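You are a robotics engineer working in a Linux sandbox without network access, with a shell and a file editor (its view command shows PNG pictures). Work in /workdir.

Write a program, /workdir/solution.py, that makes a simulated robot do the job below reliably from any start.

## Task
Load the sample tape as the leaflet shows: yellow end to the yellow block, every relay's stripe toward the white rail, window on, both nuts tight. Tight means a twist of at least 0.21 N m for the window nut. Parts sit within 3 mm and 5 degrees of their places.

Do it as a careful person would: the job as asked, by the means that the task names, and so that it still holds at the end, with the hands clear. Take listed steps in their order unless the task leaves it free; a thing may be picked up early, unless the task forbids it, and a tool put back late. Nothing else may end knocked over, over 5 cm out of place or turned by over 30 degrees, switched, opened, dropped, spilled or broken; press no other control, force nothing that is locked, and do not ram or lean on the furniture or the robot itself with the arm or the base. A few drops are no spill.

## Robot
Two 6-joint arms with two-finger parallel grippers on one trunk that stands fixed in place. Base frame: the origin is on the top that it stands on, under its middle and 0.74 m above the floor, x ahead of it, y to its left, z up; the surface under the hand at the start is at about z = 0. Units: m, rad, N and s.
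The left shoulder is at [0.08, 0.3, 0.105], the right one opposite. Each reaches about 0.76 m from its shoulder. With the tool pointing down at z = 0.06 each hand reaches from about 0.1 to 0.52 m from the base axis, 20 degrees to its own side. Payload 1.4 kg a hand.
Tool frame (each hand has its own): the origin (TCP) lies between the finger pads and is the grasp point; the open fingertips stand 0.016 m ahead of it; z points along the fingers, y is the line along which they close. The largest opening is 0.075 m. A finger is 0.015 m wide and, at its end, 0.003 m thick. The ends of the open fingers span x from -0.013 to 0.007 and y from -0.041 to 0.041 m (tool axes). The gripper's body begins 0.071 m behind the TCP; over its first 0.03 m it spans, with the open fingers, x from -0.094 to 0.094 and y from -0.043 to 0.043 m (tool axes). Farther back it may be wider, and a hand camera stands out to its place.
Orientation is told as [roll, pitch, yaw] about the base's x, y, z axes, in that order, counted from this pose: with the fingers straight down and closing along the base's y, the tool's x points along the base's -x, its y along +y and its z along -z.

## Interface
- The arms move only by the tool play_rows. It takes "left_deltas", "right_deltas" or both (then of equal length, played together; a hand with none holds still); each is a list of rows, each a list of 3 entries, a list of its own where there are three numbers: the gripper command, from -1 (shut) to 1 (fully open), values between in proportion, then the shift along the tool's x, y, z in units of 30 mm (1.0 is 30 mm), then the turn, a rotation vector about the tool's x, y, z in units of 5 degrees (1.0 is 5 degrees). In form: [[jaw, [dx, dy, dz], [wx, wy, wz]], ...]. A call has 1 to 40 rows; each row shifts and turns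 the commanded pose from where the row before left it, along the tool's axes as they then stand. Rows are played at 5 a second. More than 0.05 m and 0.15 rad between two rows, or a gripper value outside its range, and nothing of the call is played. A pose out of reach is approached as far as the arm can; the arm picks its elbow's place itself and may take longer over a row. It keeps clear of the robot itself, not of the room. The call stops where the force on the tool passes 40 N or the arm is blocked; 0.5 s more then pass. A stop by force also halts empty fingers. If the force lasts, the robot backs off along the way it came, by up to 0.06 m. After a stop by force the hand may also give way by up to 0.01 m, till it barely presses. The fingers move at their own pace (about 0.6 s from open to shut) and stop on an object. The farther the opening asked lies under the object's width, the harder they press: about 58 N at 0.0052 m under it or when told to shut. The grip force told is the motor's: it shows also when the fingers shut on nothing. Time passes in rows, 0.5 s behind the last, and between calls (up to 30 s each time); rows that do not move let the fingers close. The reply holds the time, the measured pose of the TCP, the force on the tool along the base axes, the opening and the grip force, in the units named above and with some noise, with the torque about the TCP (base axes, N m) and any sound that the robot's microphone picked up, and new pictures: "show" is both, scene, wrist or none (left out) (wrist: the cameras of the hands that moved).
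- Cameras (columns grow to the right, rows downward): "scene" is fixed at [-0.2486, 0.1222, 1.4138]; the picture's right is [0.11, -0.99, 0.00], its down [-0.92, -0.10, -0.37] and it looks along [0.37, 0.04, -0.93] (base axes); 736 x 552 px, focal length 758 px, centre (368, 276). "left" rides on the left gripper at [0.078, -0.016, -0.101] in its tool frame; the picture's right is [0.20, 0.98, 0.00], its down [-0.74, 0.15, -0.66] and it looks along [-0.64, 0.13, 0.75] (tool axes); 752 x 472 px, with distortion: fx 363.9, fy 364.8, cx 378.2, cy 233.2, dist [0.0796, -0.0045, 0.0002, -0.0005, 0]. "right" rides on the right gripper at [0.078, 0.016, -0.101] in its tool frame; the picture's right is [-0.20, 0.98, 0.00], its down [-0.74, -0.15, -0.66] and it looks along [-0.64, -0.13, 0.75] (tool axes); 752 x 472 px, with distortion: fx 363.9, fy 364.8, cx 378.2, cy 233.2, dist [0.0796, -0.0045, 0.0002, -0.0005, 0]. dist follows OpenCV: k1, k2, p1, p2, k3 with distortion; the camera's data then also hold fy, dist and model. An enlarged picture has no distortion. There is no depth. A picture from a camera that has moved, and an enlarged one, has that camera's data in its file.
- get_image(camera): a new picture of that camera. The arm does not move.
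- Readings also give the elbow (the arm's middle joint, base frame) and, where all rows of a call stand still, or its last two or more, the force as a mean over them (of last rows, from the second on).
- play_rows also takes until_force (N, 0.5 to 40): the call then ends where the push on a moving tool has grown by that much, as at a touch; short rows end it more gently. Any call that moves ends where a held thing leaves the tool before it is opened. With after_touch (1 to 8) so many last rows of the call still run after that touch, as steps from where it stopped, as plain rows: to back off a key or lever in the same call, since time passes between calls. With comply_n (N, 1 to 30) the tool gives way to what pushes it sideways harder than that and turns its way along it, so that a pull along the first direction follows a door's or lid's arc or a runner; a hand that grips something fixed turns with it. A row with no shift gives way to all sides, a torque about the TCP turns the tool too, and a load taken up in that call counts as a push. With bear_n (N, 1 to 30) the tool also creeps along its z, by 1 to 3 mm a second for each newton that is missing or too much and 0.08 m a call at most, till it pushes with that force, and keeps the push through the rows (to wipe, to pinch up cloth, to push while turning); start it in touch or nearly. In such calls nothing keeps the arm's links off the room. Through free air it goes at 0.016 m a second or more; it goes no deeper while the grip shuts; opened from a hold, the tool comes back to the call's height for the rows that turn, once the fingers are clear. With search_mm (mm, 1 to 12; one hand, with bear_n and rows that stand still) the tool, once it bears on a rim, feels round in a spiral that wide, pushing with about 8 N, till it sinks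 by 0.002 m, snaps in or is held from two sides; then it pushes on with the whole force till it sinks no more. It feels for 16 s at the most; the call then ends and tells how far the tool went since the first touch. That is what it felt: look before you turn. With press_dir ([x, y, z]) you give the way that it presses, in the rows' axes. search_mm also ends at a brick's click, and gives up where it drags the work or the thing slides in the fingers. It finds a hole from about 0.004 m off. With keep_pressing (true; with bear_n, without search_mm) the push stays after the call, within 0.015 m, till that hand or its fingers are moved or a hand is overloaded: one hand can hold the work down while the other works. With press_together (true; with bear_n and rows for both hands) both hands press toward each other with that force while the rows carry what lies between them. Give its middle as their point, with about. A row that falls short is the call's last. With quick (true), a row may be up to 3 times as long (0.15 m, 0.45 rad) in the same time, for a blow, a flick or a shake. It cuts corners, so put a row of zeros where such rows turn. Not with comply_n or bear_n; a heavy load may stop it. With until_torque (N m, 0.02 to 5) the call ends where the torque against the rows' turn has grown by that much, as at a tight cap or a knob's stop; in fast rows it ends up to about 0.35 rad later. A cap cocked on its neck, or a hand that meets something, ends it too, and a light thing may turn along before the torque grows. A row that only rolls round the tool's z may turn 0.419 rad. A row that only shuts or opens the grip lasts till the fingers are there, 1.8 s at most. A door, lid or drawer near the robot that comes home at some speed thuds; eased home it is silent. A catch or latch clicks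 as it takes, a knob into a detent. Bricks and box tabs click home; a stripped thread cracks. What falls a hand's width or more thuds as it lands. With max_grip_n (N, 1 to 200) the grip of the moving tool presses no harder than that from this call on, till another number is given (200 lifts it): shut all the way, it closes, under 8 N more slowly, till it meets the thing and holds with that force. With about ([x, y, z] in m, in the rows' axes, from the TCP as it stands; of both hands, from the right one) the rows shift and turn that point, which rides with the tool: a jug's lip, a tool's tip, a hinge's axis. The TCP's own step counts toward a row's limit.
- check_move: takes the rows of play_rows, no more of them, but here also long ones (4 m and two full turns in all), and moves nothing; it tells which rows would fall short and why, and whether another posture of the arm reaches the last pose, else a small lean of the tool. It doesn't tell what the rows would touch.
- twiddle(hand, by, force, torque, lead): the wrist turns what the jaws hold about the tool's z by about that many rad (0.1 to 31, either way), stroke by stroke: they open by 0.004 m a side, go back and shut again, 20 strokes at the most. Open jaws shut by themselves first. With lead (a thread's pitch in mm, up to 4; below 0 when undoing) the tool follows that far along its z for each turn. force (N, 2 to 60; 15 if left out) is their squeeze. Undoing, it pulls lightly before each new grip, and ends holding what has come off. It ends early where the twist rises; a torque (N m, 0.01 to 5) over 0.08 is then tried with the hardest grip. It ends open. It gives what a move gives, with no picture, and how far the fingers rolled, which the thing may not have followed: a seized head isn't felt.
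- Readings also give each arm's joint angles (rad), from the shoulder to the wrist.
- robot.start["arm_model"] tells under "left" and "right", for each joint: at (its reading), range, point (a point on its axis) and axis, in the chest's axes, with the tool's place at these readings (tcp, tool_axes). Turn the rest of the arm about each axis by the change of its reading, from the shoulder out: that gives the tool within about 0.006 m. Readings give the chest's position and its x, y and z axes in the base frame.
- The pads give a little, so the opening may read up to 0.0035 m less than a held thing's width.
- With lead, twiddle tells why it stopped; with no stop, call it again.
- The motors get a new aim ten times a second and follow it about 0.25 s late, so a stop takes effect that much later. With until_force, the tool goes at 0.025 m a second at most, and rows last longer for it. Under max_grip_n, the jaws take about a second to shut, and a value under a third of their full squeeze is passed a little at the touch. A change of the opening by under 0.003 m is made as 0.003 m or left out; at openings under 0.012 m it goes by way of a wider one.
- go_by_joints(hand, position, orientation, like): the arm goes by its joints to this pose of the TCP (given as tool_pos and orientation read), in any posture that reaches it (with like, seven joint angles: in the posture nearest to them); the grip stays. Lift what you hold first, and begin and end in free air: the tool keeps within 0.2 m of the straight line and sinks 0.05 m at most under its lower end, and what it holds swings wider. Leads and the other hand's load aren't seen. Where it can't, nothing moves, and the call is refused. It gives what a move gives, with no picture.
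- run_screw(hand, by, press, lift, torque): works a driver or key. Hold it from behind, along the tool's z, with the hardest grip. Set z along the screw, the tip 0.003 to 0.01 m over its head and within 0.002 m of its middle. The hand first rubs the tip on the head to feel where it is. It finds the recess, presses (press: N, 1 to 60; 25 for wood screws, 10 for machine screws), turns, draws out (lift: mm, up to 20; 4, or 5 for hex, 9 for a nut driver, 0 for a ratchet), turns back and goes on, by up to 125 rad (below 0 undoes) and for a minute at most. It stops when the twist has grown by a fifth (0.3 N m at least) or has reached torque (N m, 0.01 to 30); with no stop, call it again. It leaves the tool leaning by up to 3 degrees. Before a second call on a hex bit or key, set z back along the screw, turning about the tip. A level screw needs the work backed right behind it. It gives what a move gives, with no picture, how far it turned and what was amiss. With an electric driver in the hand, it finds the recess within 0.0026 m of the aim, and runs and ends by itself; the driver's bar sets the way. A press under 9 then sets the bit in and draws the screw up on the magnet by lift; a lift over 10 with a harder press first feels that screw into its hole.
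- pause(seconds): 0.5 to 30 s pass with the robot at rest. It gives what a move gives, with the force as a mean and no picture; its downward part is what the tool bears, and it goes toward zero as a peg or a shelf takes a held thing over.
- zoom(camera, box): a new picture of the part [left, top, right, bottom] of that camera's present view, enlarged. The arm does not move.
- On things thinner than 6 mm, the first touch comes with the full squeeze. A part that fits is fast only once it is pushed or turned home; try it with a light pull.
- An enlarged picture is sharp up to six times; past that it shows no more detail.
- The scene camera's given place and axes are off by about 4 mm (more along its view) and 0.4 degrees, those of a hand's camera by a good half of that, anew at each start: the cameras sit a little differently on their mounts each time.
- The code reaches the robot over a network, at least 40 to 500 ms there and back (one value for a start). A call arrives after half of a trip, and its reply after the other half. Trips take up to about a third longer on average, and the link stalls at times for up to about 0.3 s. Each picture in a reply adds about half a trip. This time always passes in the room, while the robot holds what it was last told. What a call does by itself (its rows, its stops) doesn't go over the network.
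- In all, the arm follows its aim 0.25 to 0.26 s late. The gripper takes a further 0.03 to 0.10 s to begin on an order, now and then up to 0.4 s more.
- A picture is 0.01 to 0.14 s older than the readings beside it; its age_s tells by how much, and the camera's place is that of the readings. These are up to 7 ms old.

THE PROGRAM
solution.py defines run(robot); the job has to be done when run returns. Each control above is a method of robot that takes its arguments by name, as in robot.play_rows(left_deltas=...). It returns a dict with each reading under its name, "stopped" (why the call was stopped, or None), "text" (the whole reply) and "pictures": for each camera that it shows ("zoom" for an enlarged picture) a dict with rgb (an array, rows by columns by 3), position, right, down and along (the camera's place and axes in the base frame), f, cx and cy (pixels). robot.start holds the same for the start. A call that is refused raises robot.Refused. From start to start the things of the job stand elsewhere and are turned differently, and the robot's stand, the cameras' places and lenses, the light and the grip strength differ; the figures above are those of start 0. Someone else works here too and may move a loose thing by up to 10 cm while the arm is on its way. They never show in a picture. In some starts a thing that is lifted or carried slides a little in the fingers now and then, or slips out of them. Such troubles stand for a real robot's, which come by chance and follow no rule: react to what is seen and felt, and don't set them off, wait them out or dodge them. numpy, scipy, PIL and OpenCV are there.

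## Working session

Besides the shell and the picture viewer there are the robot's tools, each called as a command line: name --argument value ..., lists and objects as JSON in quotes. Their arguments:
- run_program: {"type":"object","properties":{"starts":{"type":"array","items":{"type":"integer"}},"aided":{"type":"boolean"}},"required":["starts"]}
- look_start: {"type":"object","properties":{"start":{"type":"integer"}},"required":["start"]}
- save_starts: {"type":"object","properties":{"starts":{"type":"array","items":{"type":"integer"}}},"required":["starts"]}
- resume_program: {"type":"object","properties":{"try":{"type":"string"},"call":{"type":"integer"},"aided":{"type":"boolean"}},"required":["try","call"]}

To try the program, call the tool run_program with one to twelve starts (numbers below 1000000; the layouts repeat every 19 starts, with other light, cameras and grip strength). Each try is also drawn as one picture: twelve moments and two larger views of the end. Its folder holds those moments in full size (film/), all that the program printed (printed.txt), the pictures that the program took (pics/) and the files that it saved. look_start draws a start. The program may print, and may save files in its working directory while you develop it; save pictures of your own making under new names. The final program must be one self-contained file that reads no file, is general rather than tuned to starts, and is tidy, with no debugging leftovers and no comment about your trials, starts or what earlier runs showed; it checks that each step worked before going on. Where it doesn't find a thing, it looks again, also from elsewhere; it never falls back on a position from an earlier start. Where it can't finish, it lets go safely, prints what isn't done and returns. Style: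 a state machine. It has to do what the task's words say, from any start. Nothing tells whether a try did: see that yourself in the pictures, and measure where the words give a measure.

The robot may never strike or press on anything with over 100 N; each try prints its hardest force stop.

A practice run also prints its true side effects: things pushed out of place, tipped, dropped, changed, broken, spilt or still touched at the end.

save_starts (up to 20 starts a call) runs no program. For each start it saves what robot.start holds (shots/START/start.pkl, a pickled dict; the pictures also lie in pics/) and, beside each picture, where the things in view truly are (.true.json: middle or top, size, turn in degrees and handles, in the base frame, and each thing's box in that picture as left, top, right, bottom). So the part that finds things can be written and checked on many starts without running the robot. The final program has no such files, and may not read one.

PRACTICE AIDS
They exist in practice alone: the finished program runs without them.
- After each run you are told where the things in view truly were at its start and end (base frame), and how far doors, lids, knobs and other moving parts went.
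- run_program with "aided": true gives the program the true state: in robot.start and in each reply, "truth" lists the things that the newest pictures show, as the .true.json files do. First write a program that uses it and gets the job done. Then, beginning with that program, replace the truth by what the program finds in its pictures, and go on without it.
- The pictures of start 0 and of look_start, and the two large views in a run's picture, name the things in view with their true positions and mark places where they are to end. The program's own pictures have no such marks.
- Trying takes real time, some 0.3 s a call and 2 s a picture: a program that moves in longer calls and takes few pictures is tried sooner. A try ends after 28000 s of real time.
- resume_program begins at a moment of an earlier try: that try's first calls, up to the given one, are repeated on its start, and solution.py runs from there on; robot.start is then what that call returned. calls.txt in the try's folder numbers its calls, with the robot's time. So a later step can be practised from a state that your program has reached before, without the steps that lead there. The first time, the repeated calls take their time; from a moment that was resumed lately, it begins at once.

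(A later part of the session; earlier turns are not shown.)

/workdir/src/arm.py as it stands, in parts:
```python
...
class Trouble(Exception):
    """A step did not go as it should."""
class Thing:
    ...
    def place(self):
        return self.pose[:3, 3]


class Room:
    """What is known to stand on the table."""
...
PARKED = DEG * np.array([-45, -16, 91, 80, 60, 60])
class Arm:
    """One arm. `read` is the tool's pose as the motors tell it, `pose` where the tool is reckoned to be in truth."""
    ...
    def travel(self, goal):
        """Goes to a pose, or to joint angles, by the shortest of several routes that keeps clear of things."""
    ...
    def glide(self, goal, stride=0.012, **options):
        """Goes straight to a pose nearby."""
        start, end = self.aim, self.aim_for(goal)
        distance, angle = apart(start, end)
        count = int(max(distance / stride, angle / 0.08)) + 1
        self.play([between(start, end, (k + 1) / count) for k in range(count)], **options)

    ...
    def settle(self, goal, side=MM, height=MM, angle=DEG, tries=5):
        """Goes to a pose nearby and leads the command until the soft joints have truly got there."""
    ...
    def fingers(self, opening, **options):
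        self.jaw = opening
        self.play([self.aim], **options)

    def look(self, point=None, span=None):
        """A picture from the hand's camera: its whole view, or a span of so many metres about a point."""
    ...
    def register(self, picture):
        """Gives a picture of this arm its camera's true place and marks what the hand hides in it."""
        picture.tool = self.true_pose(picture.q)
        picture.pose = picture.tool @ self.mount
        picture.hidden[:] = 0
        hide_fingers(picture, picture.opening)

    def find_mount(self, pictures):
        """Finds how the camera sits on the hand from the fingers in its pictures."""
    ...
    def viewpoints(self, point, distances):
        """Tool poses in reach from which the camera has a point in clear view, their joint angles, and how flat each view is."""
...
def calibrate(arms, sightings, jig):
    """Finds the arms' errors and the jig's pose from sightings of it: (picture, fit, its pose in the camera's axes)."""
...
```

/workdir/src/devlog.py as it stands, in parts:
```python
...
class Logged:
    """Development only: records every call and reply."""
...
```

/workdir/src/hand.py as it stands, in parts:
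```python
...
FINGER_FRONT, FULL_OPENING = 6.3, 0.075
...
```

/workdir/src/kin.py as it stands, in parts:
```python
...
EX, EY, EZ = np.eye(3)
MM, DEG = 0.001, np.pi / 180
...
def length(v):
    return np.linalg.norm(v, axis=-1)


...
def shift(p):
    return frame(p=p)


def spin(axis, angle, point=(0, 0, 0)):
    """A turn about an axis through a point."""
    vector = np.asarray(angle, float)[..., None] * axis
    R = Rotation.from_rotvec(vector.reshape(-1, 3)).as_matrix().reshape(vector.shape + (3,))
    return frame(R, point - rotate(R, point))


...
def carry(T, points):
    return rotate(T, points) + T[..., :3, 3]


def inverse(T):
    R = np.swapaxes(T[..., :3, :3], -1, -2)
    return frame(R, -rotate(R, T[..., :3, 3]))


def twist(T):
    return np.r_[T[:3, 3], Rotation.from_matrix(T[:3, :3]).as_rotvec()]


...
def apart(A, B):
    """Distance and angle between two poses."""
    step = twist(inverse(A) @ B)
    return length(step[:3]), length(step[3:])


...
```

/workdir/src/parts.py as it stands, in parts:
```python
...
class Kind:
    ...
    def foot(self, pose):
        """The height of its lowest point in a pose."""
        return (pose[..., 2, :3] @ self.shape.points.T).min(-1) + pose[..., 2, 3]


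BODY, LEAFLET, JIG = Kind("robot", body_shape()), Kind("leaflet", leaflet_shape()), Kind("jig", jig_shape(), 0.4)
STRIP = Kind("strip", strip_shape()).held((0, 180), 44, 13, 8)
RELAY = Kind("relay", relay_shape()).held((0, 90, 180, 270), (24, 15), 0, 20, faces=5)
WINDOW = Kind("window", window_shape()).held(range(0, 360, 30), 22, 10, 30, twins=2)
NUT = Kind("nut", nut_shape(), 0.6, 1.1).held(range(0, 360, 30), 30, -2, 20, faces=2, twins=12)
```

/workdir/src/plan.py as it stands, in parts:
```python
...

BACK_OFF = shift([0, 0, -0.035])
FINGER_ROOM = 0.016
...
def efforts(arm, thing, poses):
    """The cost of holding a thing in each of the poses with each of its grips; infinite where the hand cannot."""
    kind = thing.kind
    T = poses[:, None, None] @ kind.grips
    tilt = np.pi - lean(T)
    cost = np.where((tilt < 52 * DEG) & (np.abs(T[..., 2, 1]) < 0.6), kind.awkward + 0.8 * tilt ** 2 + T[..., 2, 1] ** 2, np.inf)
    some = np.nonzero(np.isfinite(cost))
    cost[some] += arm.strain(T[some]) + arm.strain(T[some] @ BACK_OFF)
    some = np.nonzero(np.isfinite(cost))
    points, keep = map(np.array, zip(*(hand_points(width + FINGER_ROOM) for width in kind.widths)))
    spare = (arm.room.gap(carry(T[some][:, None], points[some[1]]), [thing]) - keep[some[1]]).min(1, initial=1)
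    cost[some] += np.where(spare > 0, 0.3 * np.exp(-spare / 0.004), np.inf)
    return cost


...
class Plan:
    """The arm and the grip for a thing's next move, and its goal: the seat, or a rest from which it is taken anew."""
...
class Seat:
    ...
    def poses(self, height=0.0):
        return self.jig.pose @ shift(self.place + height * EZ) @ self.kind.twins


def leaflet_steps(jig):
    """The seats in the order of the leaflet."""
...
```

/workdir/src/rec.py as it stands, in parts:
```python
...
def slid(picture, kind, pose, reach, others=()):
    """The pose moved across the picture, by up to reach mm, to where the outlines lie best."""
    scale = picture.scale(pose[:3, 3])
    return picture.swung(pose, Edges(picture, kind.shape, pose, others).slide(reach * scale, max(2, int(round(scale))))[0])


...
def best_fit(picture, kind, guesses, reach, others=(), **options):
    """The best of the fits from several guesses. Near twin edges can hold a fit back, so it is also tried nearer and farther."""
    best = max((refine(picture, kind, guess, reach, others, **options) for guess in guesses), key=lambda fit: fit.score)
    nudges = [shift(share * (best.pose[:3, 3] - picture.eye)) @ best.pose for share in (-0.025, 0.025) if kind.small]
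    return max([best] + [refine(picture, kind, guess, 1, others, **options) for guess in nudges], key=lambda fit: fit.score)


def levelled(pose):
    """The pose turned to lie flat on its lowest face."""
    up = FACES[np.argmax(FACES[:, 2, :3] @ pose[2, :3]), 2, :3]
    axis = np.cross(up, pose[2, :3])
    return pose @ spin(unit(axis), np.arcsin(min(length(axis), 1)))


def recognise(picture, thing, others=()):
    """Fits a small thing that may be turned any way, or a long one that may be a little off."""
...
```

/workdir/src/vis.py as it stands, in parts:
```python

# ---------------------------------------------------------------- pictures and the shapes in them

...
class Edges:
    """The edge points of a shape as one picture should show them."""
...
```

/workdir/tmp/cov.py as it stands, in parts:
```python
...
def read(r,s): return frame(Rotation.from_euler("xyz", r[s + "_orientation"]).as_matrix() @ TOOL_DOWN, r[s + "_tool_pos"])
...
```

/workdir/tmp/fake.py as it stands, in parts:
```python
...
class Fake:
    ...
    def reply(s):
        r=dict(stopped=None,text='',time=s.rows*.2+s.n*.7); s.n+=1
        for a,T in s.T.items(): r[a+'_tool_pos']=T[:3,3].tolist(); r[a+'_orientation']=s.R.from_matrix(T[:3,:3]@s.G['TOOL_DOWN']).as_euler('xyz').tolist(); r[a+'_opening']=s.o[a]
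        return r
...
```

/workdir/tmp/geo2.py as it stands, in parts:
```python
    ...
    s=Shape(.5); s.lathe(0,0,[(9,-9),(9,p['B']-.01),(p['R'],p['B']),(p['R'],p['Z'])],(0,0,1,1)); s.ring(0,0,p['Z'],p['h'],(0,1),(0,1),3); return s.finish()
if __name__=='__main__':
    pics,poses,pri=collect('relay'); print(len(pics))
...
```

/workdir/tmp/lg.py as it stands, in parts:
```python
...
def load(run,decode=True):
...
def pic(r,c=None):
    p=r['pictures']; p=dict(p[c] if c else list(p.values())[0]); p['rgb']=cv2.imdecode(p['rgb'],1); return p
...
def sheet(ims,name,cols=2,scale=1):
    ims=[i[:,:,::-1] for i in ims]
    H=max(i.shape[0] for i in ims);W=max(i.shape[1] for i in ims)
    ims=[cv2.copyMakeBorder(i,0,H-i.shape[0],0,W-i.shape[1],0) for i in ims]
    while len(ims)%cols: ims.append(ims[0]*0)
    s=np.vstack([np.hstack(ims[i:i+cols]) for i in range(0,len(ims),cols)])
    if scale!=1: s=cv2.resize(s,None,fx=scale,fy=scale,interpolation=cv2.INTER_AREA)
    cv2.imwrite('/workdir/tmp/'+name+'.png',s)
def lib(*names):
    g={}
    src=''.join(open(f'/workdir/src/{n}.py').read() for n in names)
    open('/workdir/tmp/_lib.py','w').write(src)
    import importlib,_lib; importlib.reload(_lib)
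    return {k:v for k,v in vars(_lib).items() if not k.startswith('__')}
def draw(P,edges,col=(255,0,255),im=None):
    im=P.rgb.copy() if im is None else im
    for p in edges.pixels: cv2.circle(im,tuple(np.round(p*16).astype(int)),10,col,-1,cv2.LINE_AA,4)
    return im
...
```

```bash
cd /workdir; sed -i 's/    cost\[some\] += arm.strain(T\[some\]) + arm.strain(T\[some\] @ BACK_OFF)/    cost[some] += arm.strain(T[some]) + np.maximum(arm.strain(T[some] @ BACK_OFF), arm.strain(LIFT @ T[some]))/; s/^BACK_OFF = shift(\[0, 0, -0.035\])/BACK_OFF, LIFT = shift(-0.035 * EZ), shift(0.035 * EZ)/' src/plan.py
cat > src/job.py <<'E'


# ---------------------------------------------------------------- the job

class Job:
    """The state machine: each state is a method that returns the next one."""

    def __init__(self, robot):
        self.robot, self.room = robot, Room()
        self.arms = [Arm(robot, side, self.room) for side in ("left", "right")]
        self.arm = self.jig = self.seat = self.thing = self.plan = None
        self.seats = []

    def run(self):
        state = self.survey
        while state:
            LOG("state", name=state.__name__)
            state = state()

    def use(self, arm):
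        """One arm works at a time while the other is parked."""
        if self.arm not in (None, arm):
            self.arm.travel(PARKED)
        self.arm = arm

    def loose(self, kind):
        seated = [seat.thing for seat in self.seats]
        return [thing for thing in self.room.things if thing.kind is kind and thing not in seated]

    def beside(self, thing):
        """The things near a thing that may hide parts of it."""
        return [other for other in self.room.things[1:] if other is not thing
                and length(other.place - thing.place) < (other.kind.size + thing.kind.size) / 2 + 0.04]

    def close_up(self, thing):
        return self.arm.look(thing.place, 0.09 if thing.kind.small else 0.3)

    def choose(self):
        self.seat = next((seat for seat in self.seats if not seat.thing), None)
        if not self.seat:
            return self.finish
        self.thing = min(self.loose(self.seat.kind), key=lambda thing: -thing.place[1])
        return self.inspect

    def inspect(self):
        thing = self.thing
        distances = (0.19, 0.23, 0.28) if thing.kind.small else (0.26, 0.33)
        arm = min(self.arms, key=lambda arm: length(thing.place - arm.kin.base) - 0.1 * (arm is self.arm))
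        T, q, flat = arm.viewpoints(thing.place, distances)
        distance = length(carry(T, arm.mount[:3, 3]) - thing.place)
        self.use(arm)
        arm.jaw = FULL_OPENING
        arm.travel(q[np.argmin(2 * np.abs(flat - 30 * DEG) + 0.4 * np.abs(q - arm.q).max(1) + 4 * distance)])
        fit = recognise(self.close_up(thing), thing, self.beside(thing))
        LOG("fit", kind=thing.kind.name, pose=fit.pose, score=fit.score, step="inspect")
        if fit.score < thing.kind.belief:
            raise Trouble("the %s is not where it was" % thing.kind.name)
        thing.pose = fit.pose
        return self.approach

    def approach(self):
        thing = self.thing
        self.plan = plan = Plan(self.arms, thing, self.seat)
        LOG("plan", side=plan.arm.side, choice=plan.choice, cost=plan.cost, rest=plan.rest)
        self.use(plan.arm)
        plan.arm.jaw = plan.width + FINGER_ROOM
        plan.arm.travel(thing.pose @ plan.grip @ BACK_OFF)
        fit = recognise(self.close_up(thing), thing, self.beside(thing))
        LOG("fit", kind=thing.kind.name, pose=fit.pose, score=fit.score, step="approach")
        if fit.score < thing.kind.belief:
            return self.inspect
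        pose = min(fit.pose @ thing.kind.twins, key=lambda twin: apart(twin, thing.pose)[1])
        distance, angle = apart(pose, thing.pose)
        thing.pose = pose
        return self.grasp if distance < 0.012 and angle < 17 * DEG else self.approach

    def grasp(self):
        arm, thing, kind = self.arm, self.thing, self.thing.kind
        goal = thing.pose @ self.plan.grip
        arm.settle(goal @ shift(-0.016 * EZ), 2 * MM, 5 * MM, 2 * DEG, 2)
        arm.settle(goal, 1.2 * MM, MM, 1.5 * DEG, 4)
        arm.in_hand = inverse(arm.pose) @ thing.pose
        arm.fingers(0.0, max_grip_n=kind.force)
        LOG("closed", opening=arm.opening, width=self.plan.width, force=arm.reply[arm.side + "_grasp_force"], off=twist(arm.in_hand @ self.plan.grip))
        if not -0.005 < arm.opening - self.plan.width < 0.003:
            raise Trouble("the %s is not between the fingers" % kind.name)
        arm.held = thing
        arm.in_hand[1, 3] = 0
        arm.glide(LIFT @ arm.pose)
        self.feel(self.close_up_held())
        return self.insert if self.plan.rest is None else self.set_down

    def close_up_held(self):
        self.thing.pose = self.arm.pose @ self.arm.in_hand
        return self.close_up(self.thing)

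    def feel(self, picture):
        """Finds how the held thing sits in the fingers."""
        arm, thing = self.arm, self.thing
        guess = picture.tool @ arm.in_hand
        options = dict(slack=(3 * MM, MM, 3 * MM, DEG, 2 * DEG, DEG), axes=arm.in_hand[:3, :3])
        fit = best_fit(picture, thing.kind, [guess, slid(picture, thing.kind, guess, 5)], 2, **options)
        LOG("fit", kind=thing.kind.name, pose=fit.pose, score=fit.score, step="held", off=twist(inverse(picture.tool) @ fit.pose @ self.plan.grip))
        if fit.score < thing.kind.belief - 0.1:
            raise Trouble("the %s is not seen in the fingers" % thing.kind.name)
        thing.pose, arm.in_hand = fit.pose, inverse(picture.tool) @ fit.pose

    def let_go(self):
        arm = self.arm
        self.thing.pose = arm.pose @ arm.in_hand
        arm.fingers(arm.opening + 0.012)
        arm.held = None
        arm.glide(LIFT @ arm.pose)

    def set_down(self):
        arm = self.arm
        goal = self.plan.rest @ self.plan.grip
        goal[2, 3] -= self.thing.kind.foot(goal @ arm.in_hand)
        arm.travel(LIFT @ goal)
        arm.settle(shift(0.015 * EZ) @ goal, 3 * MM, 2 * MM, 2 * DEG, 2)
        arm.glide(shift(-0.004 * EZ) @ goal, 0.005)
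        arm.lead = np.zeros(6)
        arm.glide(arm.pose)
        self.let_go()
        self.thing.pose = levelled(self.thing.pose)
        return self.inspect

    def place_jig(self, pose):
        self.jig.pose = pose
        for seat in self.seats:
            if seat.thing:
                seat.thing.pose = seat.poses()[0]

    def sight(self):
        """Finds the held thing and its seat in one picture; returns the thing's pose in the seat's axes."""
        picture = self.close_up_held()
        self.feel(picture)
        base, lift = (self.seats[0].thing, self.seats[0].place) if self.thing.kind is RELAY else (self.jig, np.zeros(3))
        others = [other for other in self.beside(base) if other is not self.jig]
        fit = best_fit(picture, base.kind, [base.pose], 3, others, slack=[4 * MM] * 3 + [0.7 * DEG] * 3)
        self.place_jig(fit.pose @ shift(-lift))
        off = inverse(self.seat.poses()[self.plan.twin]) @ self.thing.pose
        LOG("fit", kind=base.kind.name, pose=fit.pose, score=fit.score, step="site", off=twist(off), lead=self.arm.lead)
        return off

    def insert(self):
        arm, seat, kind = self.arm, self.seat, self.thing.kind

        def over(height):
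            return seat.poses(height)[self.plan.twin] @ inverse(arm.in_hand)

        def aside(off):
            return length(carry(off, kind.hull)[:, :2] - kind.hull[:, :2]).max()

        self.place_jig(levelled(self.jig.pose))
        arm.travel(over(seat.entry + 0.02))
        self.thing.pose = arm.pose @ arm.in_hand
        fit = recognise(arm.look(), self.jig, self.beside(self.jig))
        LOG("fit", kind="jig", pose=fit.pose, score=fit.score, step="wide")
        if fit.score < JIG.belief:
            raise Trouble("the jig is not where it was")
        self.place_jig(fit.pose)
        self.sight()
        arm.settle(over(seat.entry + 0.008), 0.8 * MM, 3 * MM, DEG, 2)
        for attempt in range(12):
            off = self.sight()
            if aside(off) > 0.8 * MM + 0.08 * MM * attempt:
                arm.settle(over(seat.entry + 0.003), 0.4 * MM, 2 * MM, 0.5 * MM / kind.size, 3)
                continue
            arm.glide(over(seat.release - 0.003), 0.005)
            off = self.sight()
            if off[2, 3] < seat.release + 0.004:
                return self.release
            arm.glide(over(seat.entry + 0.006))
        raise Trouble("%s does not go into its place" % seat.name)

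    def release(self):
        self.let_go()
        self.seat.thing = self.thing
        self.place_jig(self.jig.pose)
        LOG("after")
        self.close_up(self.thing)
        return self.choose

    def finish(self):
        self.arm.travel(PARKED)
E
cat > src/dev.py <<'E'


KINDS = {"tape jig": JIG, "carrier strip": STRIP, "relay": RELAY, "jig window": WINDOW, "window nut": NUT, "leaflet": LEAFLET}
def true_thing(t):
    k = KINDS[t["name"]]; c = np.array(t["centre"]); R = spin(EZ, t["yaw"] * DEG)
    off = {JIG: (0, 0, -c[2]), STRIP: (0, 0, -.0105), WINDOW: (0, 0, -.0125), LEAFLET: (0, -.0965, -c[2])}.get(k, (0, 0, 0))
    return Thing(k, shift(c) @ R @ shift(off))

def true_survey(self):
    robot, room, arms = self.robot, self.room, self.arms
    seen = []
    def gather():
        for t in robot.truth:
            if t["name"] in KINDS and not any(o["name"] == t["name"] and length(np.array(o["centre"]) - t["centre"]) < 0.01 for o in seen):
                seen.append(t); room.things.append(true_thing(t))
    gather(); pics = []
    for arm in arms: arm.travel(PARKED)
    for arm in arms:
        mine = []
        for j1 in np.linspace(-81, 48, 6):
            arm.travel(DEG * np.array([j1, -16, 91, 80, 60, 109])); mine.append(arm.look()); gather()
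        arm.travel(PARKED); arm.find_mount(mine); pics += mine
    self.jig = jig = [t for t in room.things if t.kind is JIG][0]
    sightings = []
    def sight(p):
        if len(Edges(p, jig.shape, jig.pose).index) > 350:
            f = best_fit(p, JIG, [slid(p, JIG, jig.pose @ spin(EZ, a * DEG), 50) for a in (-6, -3, 0, 3, 6)], 10)
            if f.score > 0.45: sightings.append((p, f, inverse(p.pose) @ f.pose))
    for p in pics: sight(p)
    calibrate(arms, sightings, jig)
    for arm in arms:
        self.use(arm)
        T, q, flat = arm.viewpoints(jig.place + 0.03 * EZ, (0.22, 0.3, 0.4))
        used = [pics[0].q]
        for k in range(5):
            far = np.min([length((q - u) * [1, 1, 1, 1.5, 1.5, 0.6]) for u in used], 0) - 3 * np.maximum(flat - 50 * DEG, 0)
            i = np.argmax(far); used.append(q[i])
            arm.travel(q[i]); sight(arm.look())
            calibrate(arms, sightings, jig)
    self.seats = [s for s in leaflet_steps(jig) if WANTED(s)]
    return self.choose

_look = Arm.look
def logged_look(self, *a):
    p = _look(self, *a); LOG("picture", side=self.side, pose=p.pose, tool=p.tool, opening=p.opening, q=p.q, mount=self.mount); return p
Arm.look = logged_look

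def run(robot):
    global LOG
    robot = Logged(robot); LOG = robot.note
    try:
        Job(robot).run()
    except Trouble as e:
        LOG("trouble", text=str(e)); print("TROUBLE", e)
E
cat > src/x1.py <<'E'
Job.survey = true_survey
WANTED = lambda s: s.kind is STRIP or s.name in ("relay 1", "relay 2", "relay 3", "relay 8")
E
cat > build.sh <<'E'
#!/bin/bash
cd /workdir/src; cat kin.py vis.py parts.py hand.py rec.py arm.py plan.py $(ls hunt.py 2>/dev/null) job.py devlog.py dev.py "$@" > ../solution.py; python -m pyflakes ../solution.py 2>/dev/null; python -c "import ast;ast.parse(open('../solution.py').read())"
E
chmod +x build.sh; ./build.sh x1.py
cat > tmp/show.py <<'E'
"""python show.py RUNDIR [from_call [to_call]] : print the notes; module: overlays"""
from lg import *
np.set_printoptions(precision=1,suppress=True,linewidth=200,sign=' ')
def fmt(k,v):
    if k in('off','lead'): return '%s[%s|%s]'%(k,' '.join('%.1f'%x for x in v[:3]*1000),' '.join('%.1f'%x for x in np.degrees(v[3:])))
    if isinstance(v,np.ndarray) and v.shape==(4,4): return '%s(%.0f %.0f %.0f y%.0f t%.0f)'%(k if k!='pose' else '',*(v[:3,3]*1000),np.degrees(np.arctan2(v[1,0],v[0,0])),np.degrees(np.arccos(np.clip(v[2,2],-1,1))))
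    if k in('opening','width'): return '%s=%.1f'%(k,v*1000)
    if isinstance(v,(float,np.floating)): return '%s=%.2f'%(k,v)
    if isinstance(v,tuple): return '%s=%s'%(k,tuple(int(x) for x in v))
    return str(v) if isinstance(v,str) else '%s=%s'%(k,v)
def rundir(a):
    return glob.glob('/workdir/runs/%03d_start%s'%(int(a.split('_')[0]),a.split('_')[1]))[0]
def show(run,a=0,b=10**6,calls=False):
    n=0
    for name,kw,r in load(run):
        if name not in('note','start'):
            n+=1
            if a<=n<=b and (r.get('stopped') or calls or name in('twiddle',) or 'ound' in r.get('text','')): print('   #%d'%n,name,r.get('stopped'),' | '.join(l for l in r['text'].split('\n') if not l.startswith(('left_','right_','chest','time','truth')))[:400])
        if name=='note' and a<=kw['call']<=b and kw['what']!='picture':
            print(kw['call'],'%.0fs'%kw['time'],kw['what'] if kw['what'] not in('fit','state') else '',' '.join(fmt(k,v) for k,v in kw.items() if k not in('what','call','time')))
def overlays(run,calls,G,name='a',cols=3,scale=.68):
    K={k.name:k for k in G.values() if type(k).__name__=='Kind'}; ims=[]; n=0; P=None
    for nm,kw,r in load(run):
        if nm not in('note','start'):
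            n+=1; P=None
            if r.get('pictures') and calls(n): P=G['Picture'](pic(r)); ims.append(P.rgb.copy()); cv2.putText(ims[-1],str(n),(5,25),0,.9,(255,0,0),2); ci=0
        elif nm=='note' and P is not None:
            if kw['what']=='picture': P.pose=kw['pose']; P.tool=kw['tool']; G['hide_fingers'](P,kw['opening'])
            if kw['what']=='fit': draw(P,G['Edges'](P,K[kw['kind']].shape,kw['pose']),[(255,0,255),(0,255,255),(255,255,0)][ci%3],ims[-1]); ci+=1
    sheet(ims,name,cols,scale)
if __name__=='__main__':
    if sys.argv[1]=='-p':
        G=lib('kin','vis','parts','hand','rec'); s=sys.argv[3]
        want=(lambda n:int(s.split('-')[0])<=n<=int(s.split('-')[1])) if '-' in s else (lambda n:n in map(int,s.split(',')))
        overlays(rundir(sys.argv[2]),want,G,'a',*[f(x) for f,x in zip((int,float),sys.argv[4:])])
    else: show(rundir(sys.argv[1]),*map(int,sys.argv[2:]))
E
```

```text
(no output)
```

run_program --starts '[0,10,12]' --aided true

```text
start 0: the program ran to its end; ended at 150 s after 76 calls; force stops 0; side effects: w carrier is still touched; picture: runs/011_start0/film.png
truly, at the start (base frame, m): tape jig middle [0.289, 0.244, 0.029], turned -88.0 degrees; carrier strip middle [0.194, 0.507, 0.017], turned -171.0 degrees; relay middle [0.452, 0.246, 0.009], turned 6.0 degrees; relay middle [0.462, 0.1, 0.009], turned 103.0 degrees; relay middle [0.409, -0.258, 0.009], turned -9.0 degrees; relay middle [0.297, -0.176, 0.017], turned -4.0 degrees; relay middle [0.224, 0.07, 0.014], turned -2.0 degrees; relay middle [0.363, -0.042, 0.017], turned -94.0 degrees; relay middle [0.365, -0.108, 0.017], turned -166.0 degrees; relay middle [0.471, -0.015, 0.017], turned 173.0 degrees; jig window middle [0.261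, 0.612, 0.021], turned 7.0 degrees; window nut middle [0.464, 0.193, 0.009], turned 117.0 degrees; window nut middle [0.291, -0.296, 0.009], turned -154.0 degrees; leaflet middle [0.607, 0.222, 0.133], turned -91.0 degrees; relay kit board middle [0.354, -0.075, 0.004], turned -88.0 degrees; window kit board middle [0.351, 0.543, 0.004], turned -88.0 degrees
truly, at the end (base frame, m): tape jig middle [0.289, 0.244, 0.029], turned -88.0 degrees; carrier strip middle [0.289, 0.243, 0.068], turned -89.0 degrees; relay middle [0.452, 0.246, 0.009], turned 6.0 degrees; relay middle [0.462, 0.1, 0.009], turned 103.0 degrees; relay middle [0.409, -0.258, 0.009], turned -9.0 degrees; relay middle [0.297, -0.176, 0.017], turned -4.0 degrees; relay middle [0.224, 0.07, 0.014], turned -2.0 degrees; relay middle [0.363, -0.042, 0.017], turned -94.0 degrees; relay middle [0.365, -0.108, 0.017], turned -166.0 degrees; relay middle [0.471, -0.015, 0.017], turned 173.0 degrees; jig window middle [0.261, 0.612, 0.021], turned 7.0 degrees; window nut middle [0.464, 0.193, 0.009], turned 117.0 degrees; window nut middle [0.291, -0.296, 0.009], turned -154.0 degrees; leaflet middle [0.607, 0.222, 0.133], turned -91.0 degrees; window kit board middle [0.351, 0.543, 0.004], turned -88.0 degrees; relay kit board middle [0.354, -0.075, 0.004], turned -88.0 degrees
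TROUBLE the strip is not seen in the fingers

start 10: the program ran to its end; ended at 214 s after 127 calls; force stops 0; side effects: w carrier is still touched; picture: runs/011_start10/film.png
truly, at the start (base frame, m): tape jig middle [0.262, -0.129, 0.029], turned -91.0 degrees; carrier strip middle [0.155, 0.073, 0.017], turned 171.0 degrees; relay middle [0.397, -0.266, 0.009], turned -97.0 degrees; relay middle [0.327, -0.548, 0.017], turned -135.0 degrees; relay middle [0.432, -0.336, 0.008], turned -109.0 degrees; relay middle [0.225, -0.531, 0.017], turned -4.0 degrees; relay middle [0.402, -0.133, 0.009], turned -89.0 degrees; relay middle [0.291, -0.397, 0.017], turned -94.0 degrees; relay middle [0.293, -0.463, 0.017], turned -166.0 degrees; relay middle [0.168, -0.62, 0.009], turned -78.0 degrees; jig window middle [0.388, 0.26, 0.021], turned -91.0 degrees; window nut middle [0.072, -0.588, 0.009], turned 87.0 degrees; window nut middle [0.142, -0.426, 0.01], turned -147.0 degrees; anti-static t-shirt middle [0.552, 0.323, 0.044], its own corners (two of the hem, then the upper outer ends) [[0.458, 0.314, 0.004], [0.563, 0.342, 0.002], [0.471, 0.193, 0.012], [0.482, 0.382, 0.001]], the middle of its top edge [0.662, 0.29, 0.005], 12% lying open; window kit board middle [0.304, 0.178, 0.004], turned -90.0 degrees; relay kit board middle [0.282, -0.43, 0.004], turned -88.0 degrees
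truly, at the end (base frame, m): tape jig middle [0.262, -0.129, 0.029], turned -91.0 degrees; carrier strip middle [0.26, -0.131, 0.052], turned -91.0 degrees; relay middle [0.397, -0.266, 0.009], turned -97.0 degrees; relay middle [0.327, -0.548, 0.017], turned -135.0 degrees; relay middle [0.432, -0.336, 0.008], turned -109.0 degrees; relay middle [0.225, -0.531, 0.017], turned -4.0 degrees; relay middle [0.402, -0.133, 0.009], turned -89.0 degrees; relay middle [0.291, -0.397, 0.017], turned -94.0 degrees; relay middle [0.293, -0.463, 0.017], turned -166.0 degrees; relay middle [0.168, -0.62, 0.009], turned -78.0 degrees; jig window middle [0.388, 0.26, 0.021], turned -91.0 degrees; window nut middle [0.072, -0.588, 0.009], turned 87.0 degrees; window nut middle [0.142, -0.426, 0.01], turned -147.0 degrees; leaflet middle [0.55, -0.12, 0.133], turned -90.0 degrees; relay kit board middle [0.282, -0.43, 0.004], turned -88.0 degrees; window kit board middle [0.304, 0.178, 0.004], turned -90.0 degrees
truly, parts that move: heat sealer arm turns from 0 (shut) to 22 (open) degrees: -0 at the start, -0 to -0 on the way, -0 at the end
TROUBLE the strip does not go into its place

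start 12: the program ran to its end; ended at 170 s after 89 calls; force stops 0; side effects: none; picture: runs/011_start12/film.png
truly, at the start (base frame, m): tape jig middle [0.319, 0.144, 0.029], turned -91.0 degrees; carrier strip middle [0.239, 0.466, 0.019], turned -13.0 degrees; relay middle [0.199, 0.018, 0.009], turned 146.0 degrees; relay middle [0.238, -0.133, 0.017], turned -53.0 degrees; relay middle [0.412, -0.315, 0.017], turned -164.0 degrees; relay middle [0.285, -0.279, 0.017], turned -6.0 degrees; relay middle [0.421, 0.016, 0.009], turned 169.0 degrees; relay middle [0.355, -0.147, 0.017], turned -96.0 degrees; relay middle [0.355, -0.213, 0.017], turned -168.0 degrees; relay middle [0.623, -0.185, 0.009], turned 149.0 degrees; jig window middle [0.434, 0.331, 0.021], turned -85.0 degrees; window nut middle [0.532, -0.169, 0.009], turned -69.0 degrees; window nut middle [0.178, -0.149, 0.009], turned -4.0 degrees; relay kit board middle [0.345, -0.18, 0.004], turned -90.0 degrees; window kit board middle [0.346, 0.448, 0.004], turned -90.0 degrees; leaflet middle [0.598, 0.165, 0.133], turned -87.0 degrees
truly, at the end (base frame, m): tape jig middle [0.319, 0.144, 0.029], turned -91.0 degrees; carrier strip middle [0.319, 0.144, 0.027], turned -91.0 degrees; relay middle [0.123, 0.067, 0.009], turned 138.0 degrees; relay middle [0.238, -0.133, 0.017], turned -53.0 degrees; relay middle [0.412, -0.315, 0.017], turned -164.0 degrees; relay middle [0.285, -0.279, 0.017], turned -6.0 degrees; relay middle [0.421, 0.016, 0.009], turned 169.0 degrees; relay middle [0.623, -0.185, 0.009], turned 149.0 degrees; jig window middle [0.434, 0.331, 0.021], turned -85.0 degrees; window nut middle [0.532, -0.169, 0.009], turned -69.0 degrees;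 window nut middle [0.178, -0.149, 0.009], turned -4.0 degrees; relay kit board middle [0.345, -0.18, 0.004], turned -90.0 degrees; leaflet middle [0.598, 0.165, 0.133], turned -87.0 degrees
TROUBLE the relay is not where it was
```

```bash
cd /workdir/tmp; for s in 0 10 12; do echo == $s; python show.py 11_$s; done; python show.py -p 11_12 55-89
```

```text
== 0
0 0s  true_survey
54 120s  choose
54 120s  inspect
57 127s  strip (195 508 9 y-171 t3) score=0.87 inspect
57 127s  approach
57 127s plan left choice=(0, 1, 0) cost=0.15 rest=None
59 131s  strip (196 507 8 y-172 t3) score=0.37 approach
59 131s  inspect
61 133s  strip (196 507 8 y-172 t3) score=0.85 inspect
61 133s  approach
61 133s plan left choice=(0, 1, 0) cost=0.15 rest=None
63 135s  strip (195 507 8 y-171 t3) score=0.55 approach
63 135s  grasp
71 144s closed opening=43.7 width=44.0 force=7.00 off[-1.2 0.4 -1.3|0.6 -0.2 -0.0]
73 145s  strip (193 503 38 y-171 t3) score=0.44 held off[-2.0 0.1 -1.1|0.4 -0.1 -0.3]
73 145s  insert
75 150s  jig (286 242 0 y-89 t2) score=0.70 wide
76 150s  strip (286 241 57 y-89 t1) score=0.33 held off[-2.0 0.1 -1.0|0.2 0.1 -0.4]
76 150s trouble the strip is not seen in the fingers
== 10
0 0s  true_survey
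53 133s  choose
53 133s  inspect
56 139s  strip (165 70 6 y170 t4) score=0.86 inspect
56 139s  approach
56 139s plan right choice=(1, 1, 0) cost=0.19 rest=None
59 148s  strip (168 71 4 y170 t3) score=0.83 approach
59 148s  grasp
64 155s closed opening=43.6 width=44.0 force=10.40 off[0.2 -0.2 -0.0|0.4 0.2 -0.3]
66 157s  strip (168 67 25 y170 t3) score=0.80 held off[0.1 -0.1 -1.5|0.3 0.5 0.1]
66 157s  insert
68 162s  jig (269 -134 -1 y-92 t1) score=0.63 wide
69 162s  strip (271 -136 59 y-92 t0) score=0.84 held off[-0.0 -0.1 -1.3|0.4 0.4 -0.0]
69 162s  jig (269 -134 -1 y-92 t1) score=0.63 site off[1.9 2.6 44.6|-0.5 -0.7 -0.1] lead[0.0 0.0 0.0|0.0 0.0 0.0]
73 166s  strip (268 -137 43 y-92 t1) score=0.82 held off[-0.0 0.0 -1.3|0.4 0.4 0.0]
73 166s  jig (268 -133 -1 y-92 t1) score=0.52 site off[4.0 0.2 27.9|-0.3 -0.5 -0.1] lead[-1.2 1.5 0.0|0.0 0.0 0.0]
78 171s  strip (268 -135 39 y-92 t1) score=0.81 held off[-0.0 0.0 -1.3|0.4 0.4 0.0]
78 171s  jig (268 -133 -1 y-92 t1) score=0.57 site off[2.3 0.1 23.7|0.1 -0.2 -0.0] lead[-2.6 1.2 -2.9|-0.0 0.3 -0.2]
81 173s  strip (267 -135 38 y-92 t1) score=0.81 held off[0.1 0.0 -1.5|0.4 0.4 0.0]
81 173s  jig (268 -133 -1 y-92 t1) score=0.57 site off[1.2 -0.3 23.4|-0.0 -0.1 0.0] lead[-2.8 0.7 -2.9|-0.0 0.5 -0.2]
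84 175s  strip (267 -136 38 y-92 t1) score=0.81 held off[0.1 0.0 -1.5|0.3 0.4 0.0]
84 175s  jig (269 -134 -1 y-92 t1) score=0.55 site off[1.5 -0.6 23.0|-0.1 -0.3 0.1] lead[-2.8 0.3 -2.9|-0.0 0.5 -0.2]
89 180s  strip (267 -136 35 y-92 t1) score=0.80 held off[0.0 0.0 -1.3|0.4 0.4 0.0]
89 180s  jig (269 -134 -1 y-92 t1) score=0.60 site off[2.0 -1.2 20.4|-0.2 -0.3 -0.1] lead[-0.5 0.2 -0.7|0.3 -0.0 -0.1]
94 184s  strip (267 -137 37 y-92 t1) score=0.81 held off[0.1 0.1 -1.6|0.4 0.4 0.0]
94 184s  jig (269 -134 -1 y-92 t1) score=0.55 site off[2.9 -0.7 22.5|-0.0 -0.1 -0.2] lead[1.2 0.5 3.7|0.8 -0.4 0.2]
99 188s  strip (268 -136 39 y-92 t1) score=0.81 held off[0.0 0.0 -1.4|0.3 0.4 0.0]
99 188s  jig (269 -134 -1 y-92 t1) score=0.57 site off[1.8 0.6 23.5|0.0 0.1 -0.0] lead[0.9 1.7 3.7|0.5 -0.1 0.5]
104 193s  strip (267 -137 39 y-92 t1) score=0.81 held off[-0.0 0.0 -1.3|0.4 0.4 0.1]
104 193s  jig (268 -134 -1 y-92 t1) score=0.56 site off[2.7 -0.3 23.7|-0.0 -0.3 -0.1] lead[-0.2 0.8 3.7|0.1 0.1 0.3]
109 197s  strip (268 -137 39 y-92 t1) score=0.81 held off[0.0 0.0 -1.4|0.4 0.4 0.0]
109 197s  jig (269 -134 -1 y-92 t1) score=0.53 site off[2.2 -0.3 23.9|-0.3 -0.0 0.5] lead[0.0 1.5 3.7|0.4 0.0 0.4]
114 202s  strip (267 -136 39 y-92 t1) score=0.81 held off[0.0 0.0 -1.4|0.4 0.4 0.0]
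114 202s  jig (269 -134 -1 y-92 t1) score=0.53 site off[2.1 -0.6 24.2|-0.1 -0.1 -0.2] lead[0.0 1.5 3.7|0.3 -0.3 -0.5]
119 206s  strip (267 -136 40 y-92 t1) score=0.81 held off[0.1 0.1 -1.6|0.4 0.4 0.0]
119 206s  jig (269 -133 -1 y-92 t1) score=0.53 site off[2.2 -0.4 24.4|0.0 -0.2 -0.1] lead[0.6 1.0 3.7|0.2 -0.4 -0.2]
124 210s  strip (268 -136 40 y-92 t1) score=0.81 held off[0.1 0.0 -1.5|0.3 0.4 0.0]
124 210s  jig (269 -134 -1 y-92 t1) score=0.53 site off[1.9 -0.1 24.4|-0.1 -0.2 -0.2] lead[0.6 1.0 3.7|0.2 -0.3 0.2]
127 214s trouble the strip does not go into its place
== 12
0 0s  true_survey
52 121s  choose
52 121s  inspect
55 132s  strip (243 471 10 y-12 t1) score=0.93 inspect
55 132s  approach
55 132s plan left choice=(0, 0, 0) cost=0.15 rest=None
57 137s  strip (243 469 9 y-12 t1) score=0.88 approach
57 137s  grasp
64 145s closed opening=43.8 width=44.0 force=6.70 off[-0.3 0.7 -1.0|-0.1 0.3 0.5]
66 146s  strip (240 467 36 y-12 t1) score=0.90 held off[-0.4 0.0 -1.6|-0.2 0.1 0.3]
66 146s  insert
68 151s  jig (323 148 1 y-91 t0) score=0.73 wide
69 151s  strip (322 150 59 y-90 t0) score=0.95 held off[-0.4 0.1 -1.7|0.1 0.2 0.4]
69 151s  jig (323 148 1 y-91 t0) score=0.72 site off[-2.1 -0.9 41.3|0.3 -0.2 0.5] lead[0.0 0.0 0.0|0.0 0.0 0.0]
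73 154s  strip (322 149 45 y-91 t0) score=0.94 held off[-0.4 0.1 -1.7|0.2 0.2 0.4]
73 154s  jig (323 148 1 y-91 t0) score=0.67 site off[-1.0 -0.9 27.8|-0.1 -0.1 0.3] lead[0.5 -2.9 -2.8|0.0 0.0 0.0]
78 157s  strip (323 147 39 y-91 t0) score=0.93 held off[-0.4 0.1 -1.7|0.2 0.2 0.4]
78 157s  jig (323 148 1 y-91 t0) score=0.69 site off[0.7 -0.3 21.3|-0.2 -0.4 0.0] lead[-0.4 -0.8 -2.8|0.2 0.2 -0.3]
80 159s  strip (323 148 17 y-91 t1) score=0.92 held off[-0.3 0.1 -1.7|0.3 -0.7 0.2]
80 159s  jig (323 148 1 y-91 t1) score=0.76 site off[0.7 0.5 0.5|0.1 -1.3 -0.1] lead[-0.4 -0.8 -2.8|0.2 0.2 -0.3]
80 159s  release
82 162s after 
83 162s  choose
83 162s  inspect
85 164s  relay (204 24 12 y146 t1) score=0.79 inspect
85 164s  approach
85 164s plan left choice=(0, 1, 23) cost=0.38 rest=None
87 167s  relay (148 63 13 y-103 t113) score=0.25 approach
87 167s  inspect
89 170s  relay (196 21 13 y147 t0) score=0.00 inspect
89 170s trouble the relay is not where it was
```

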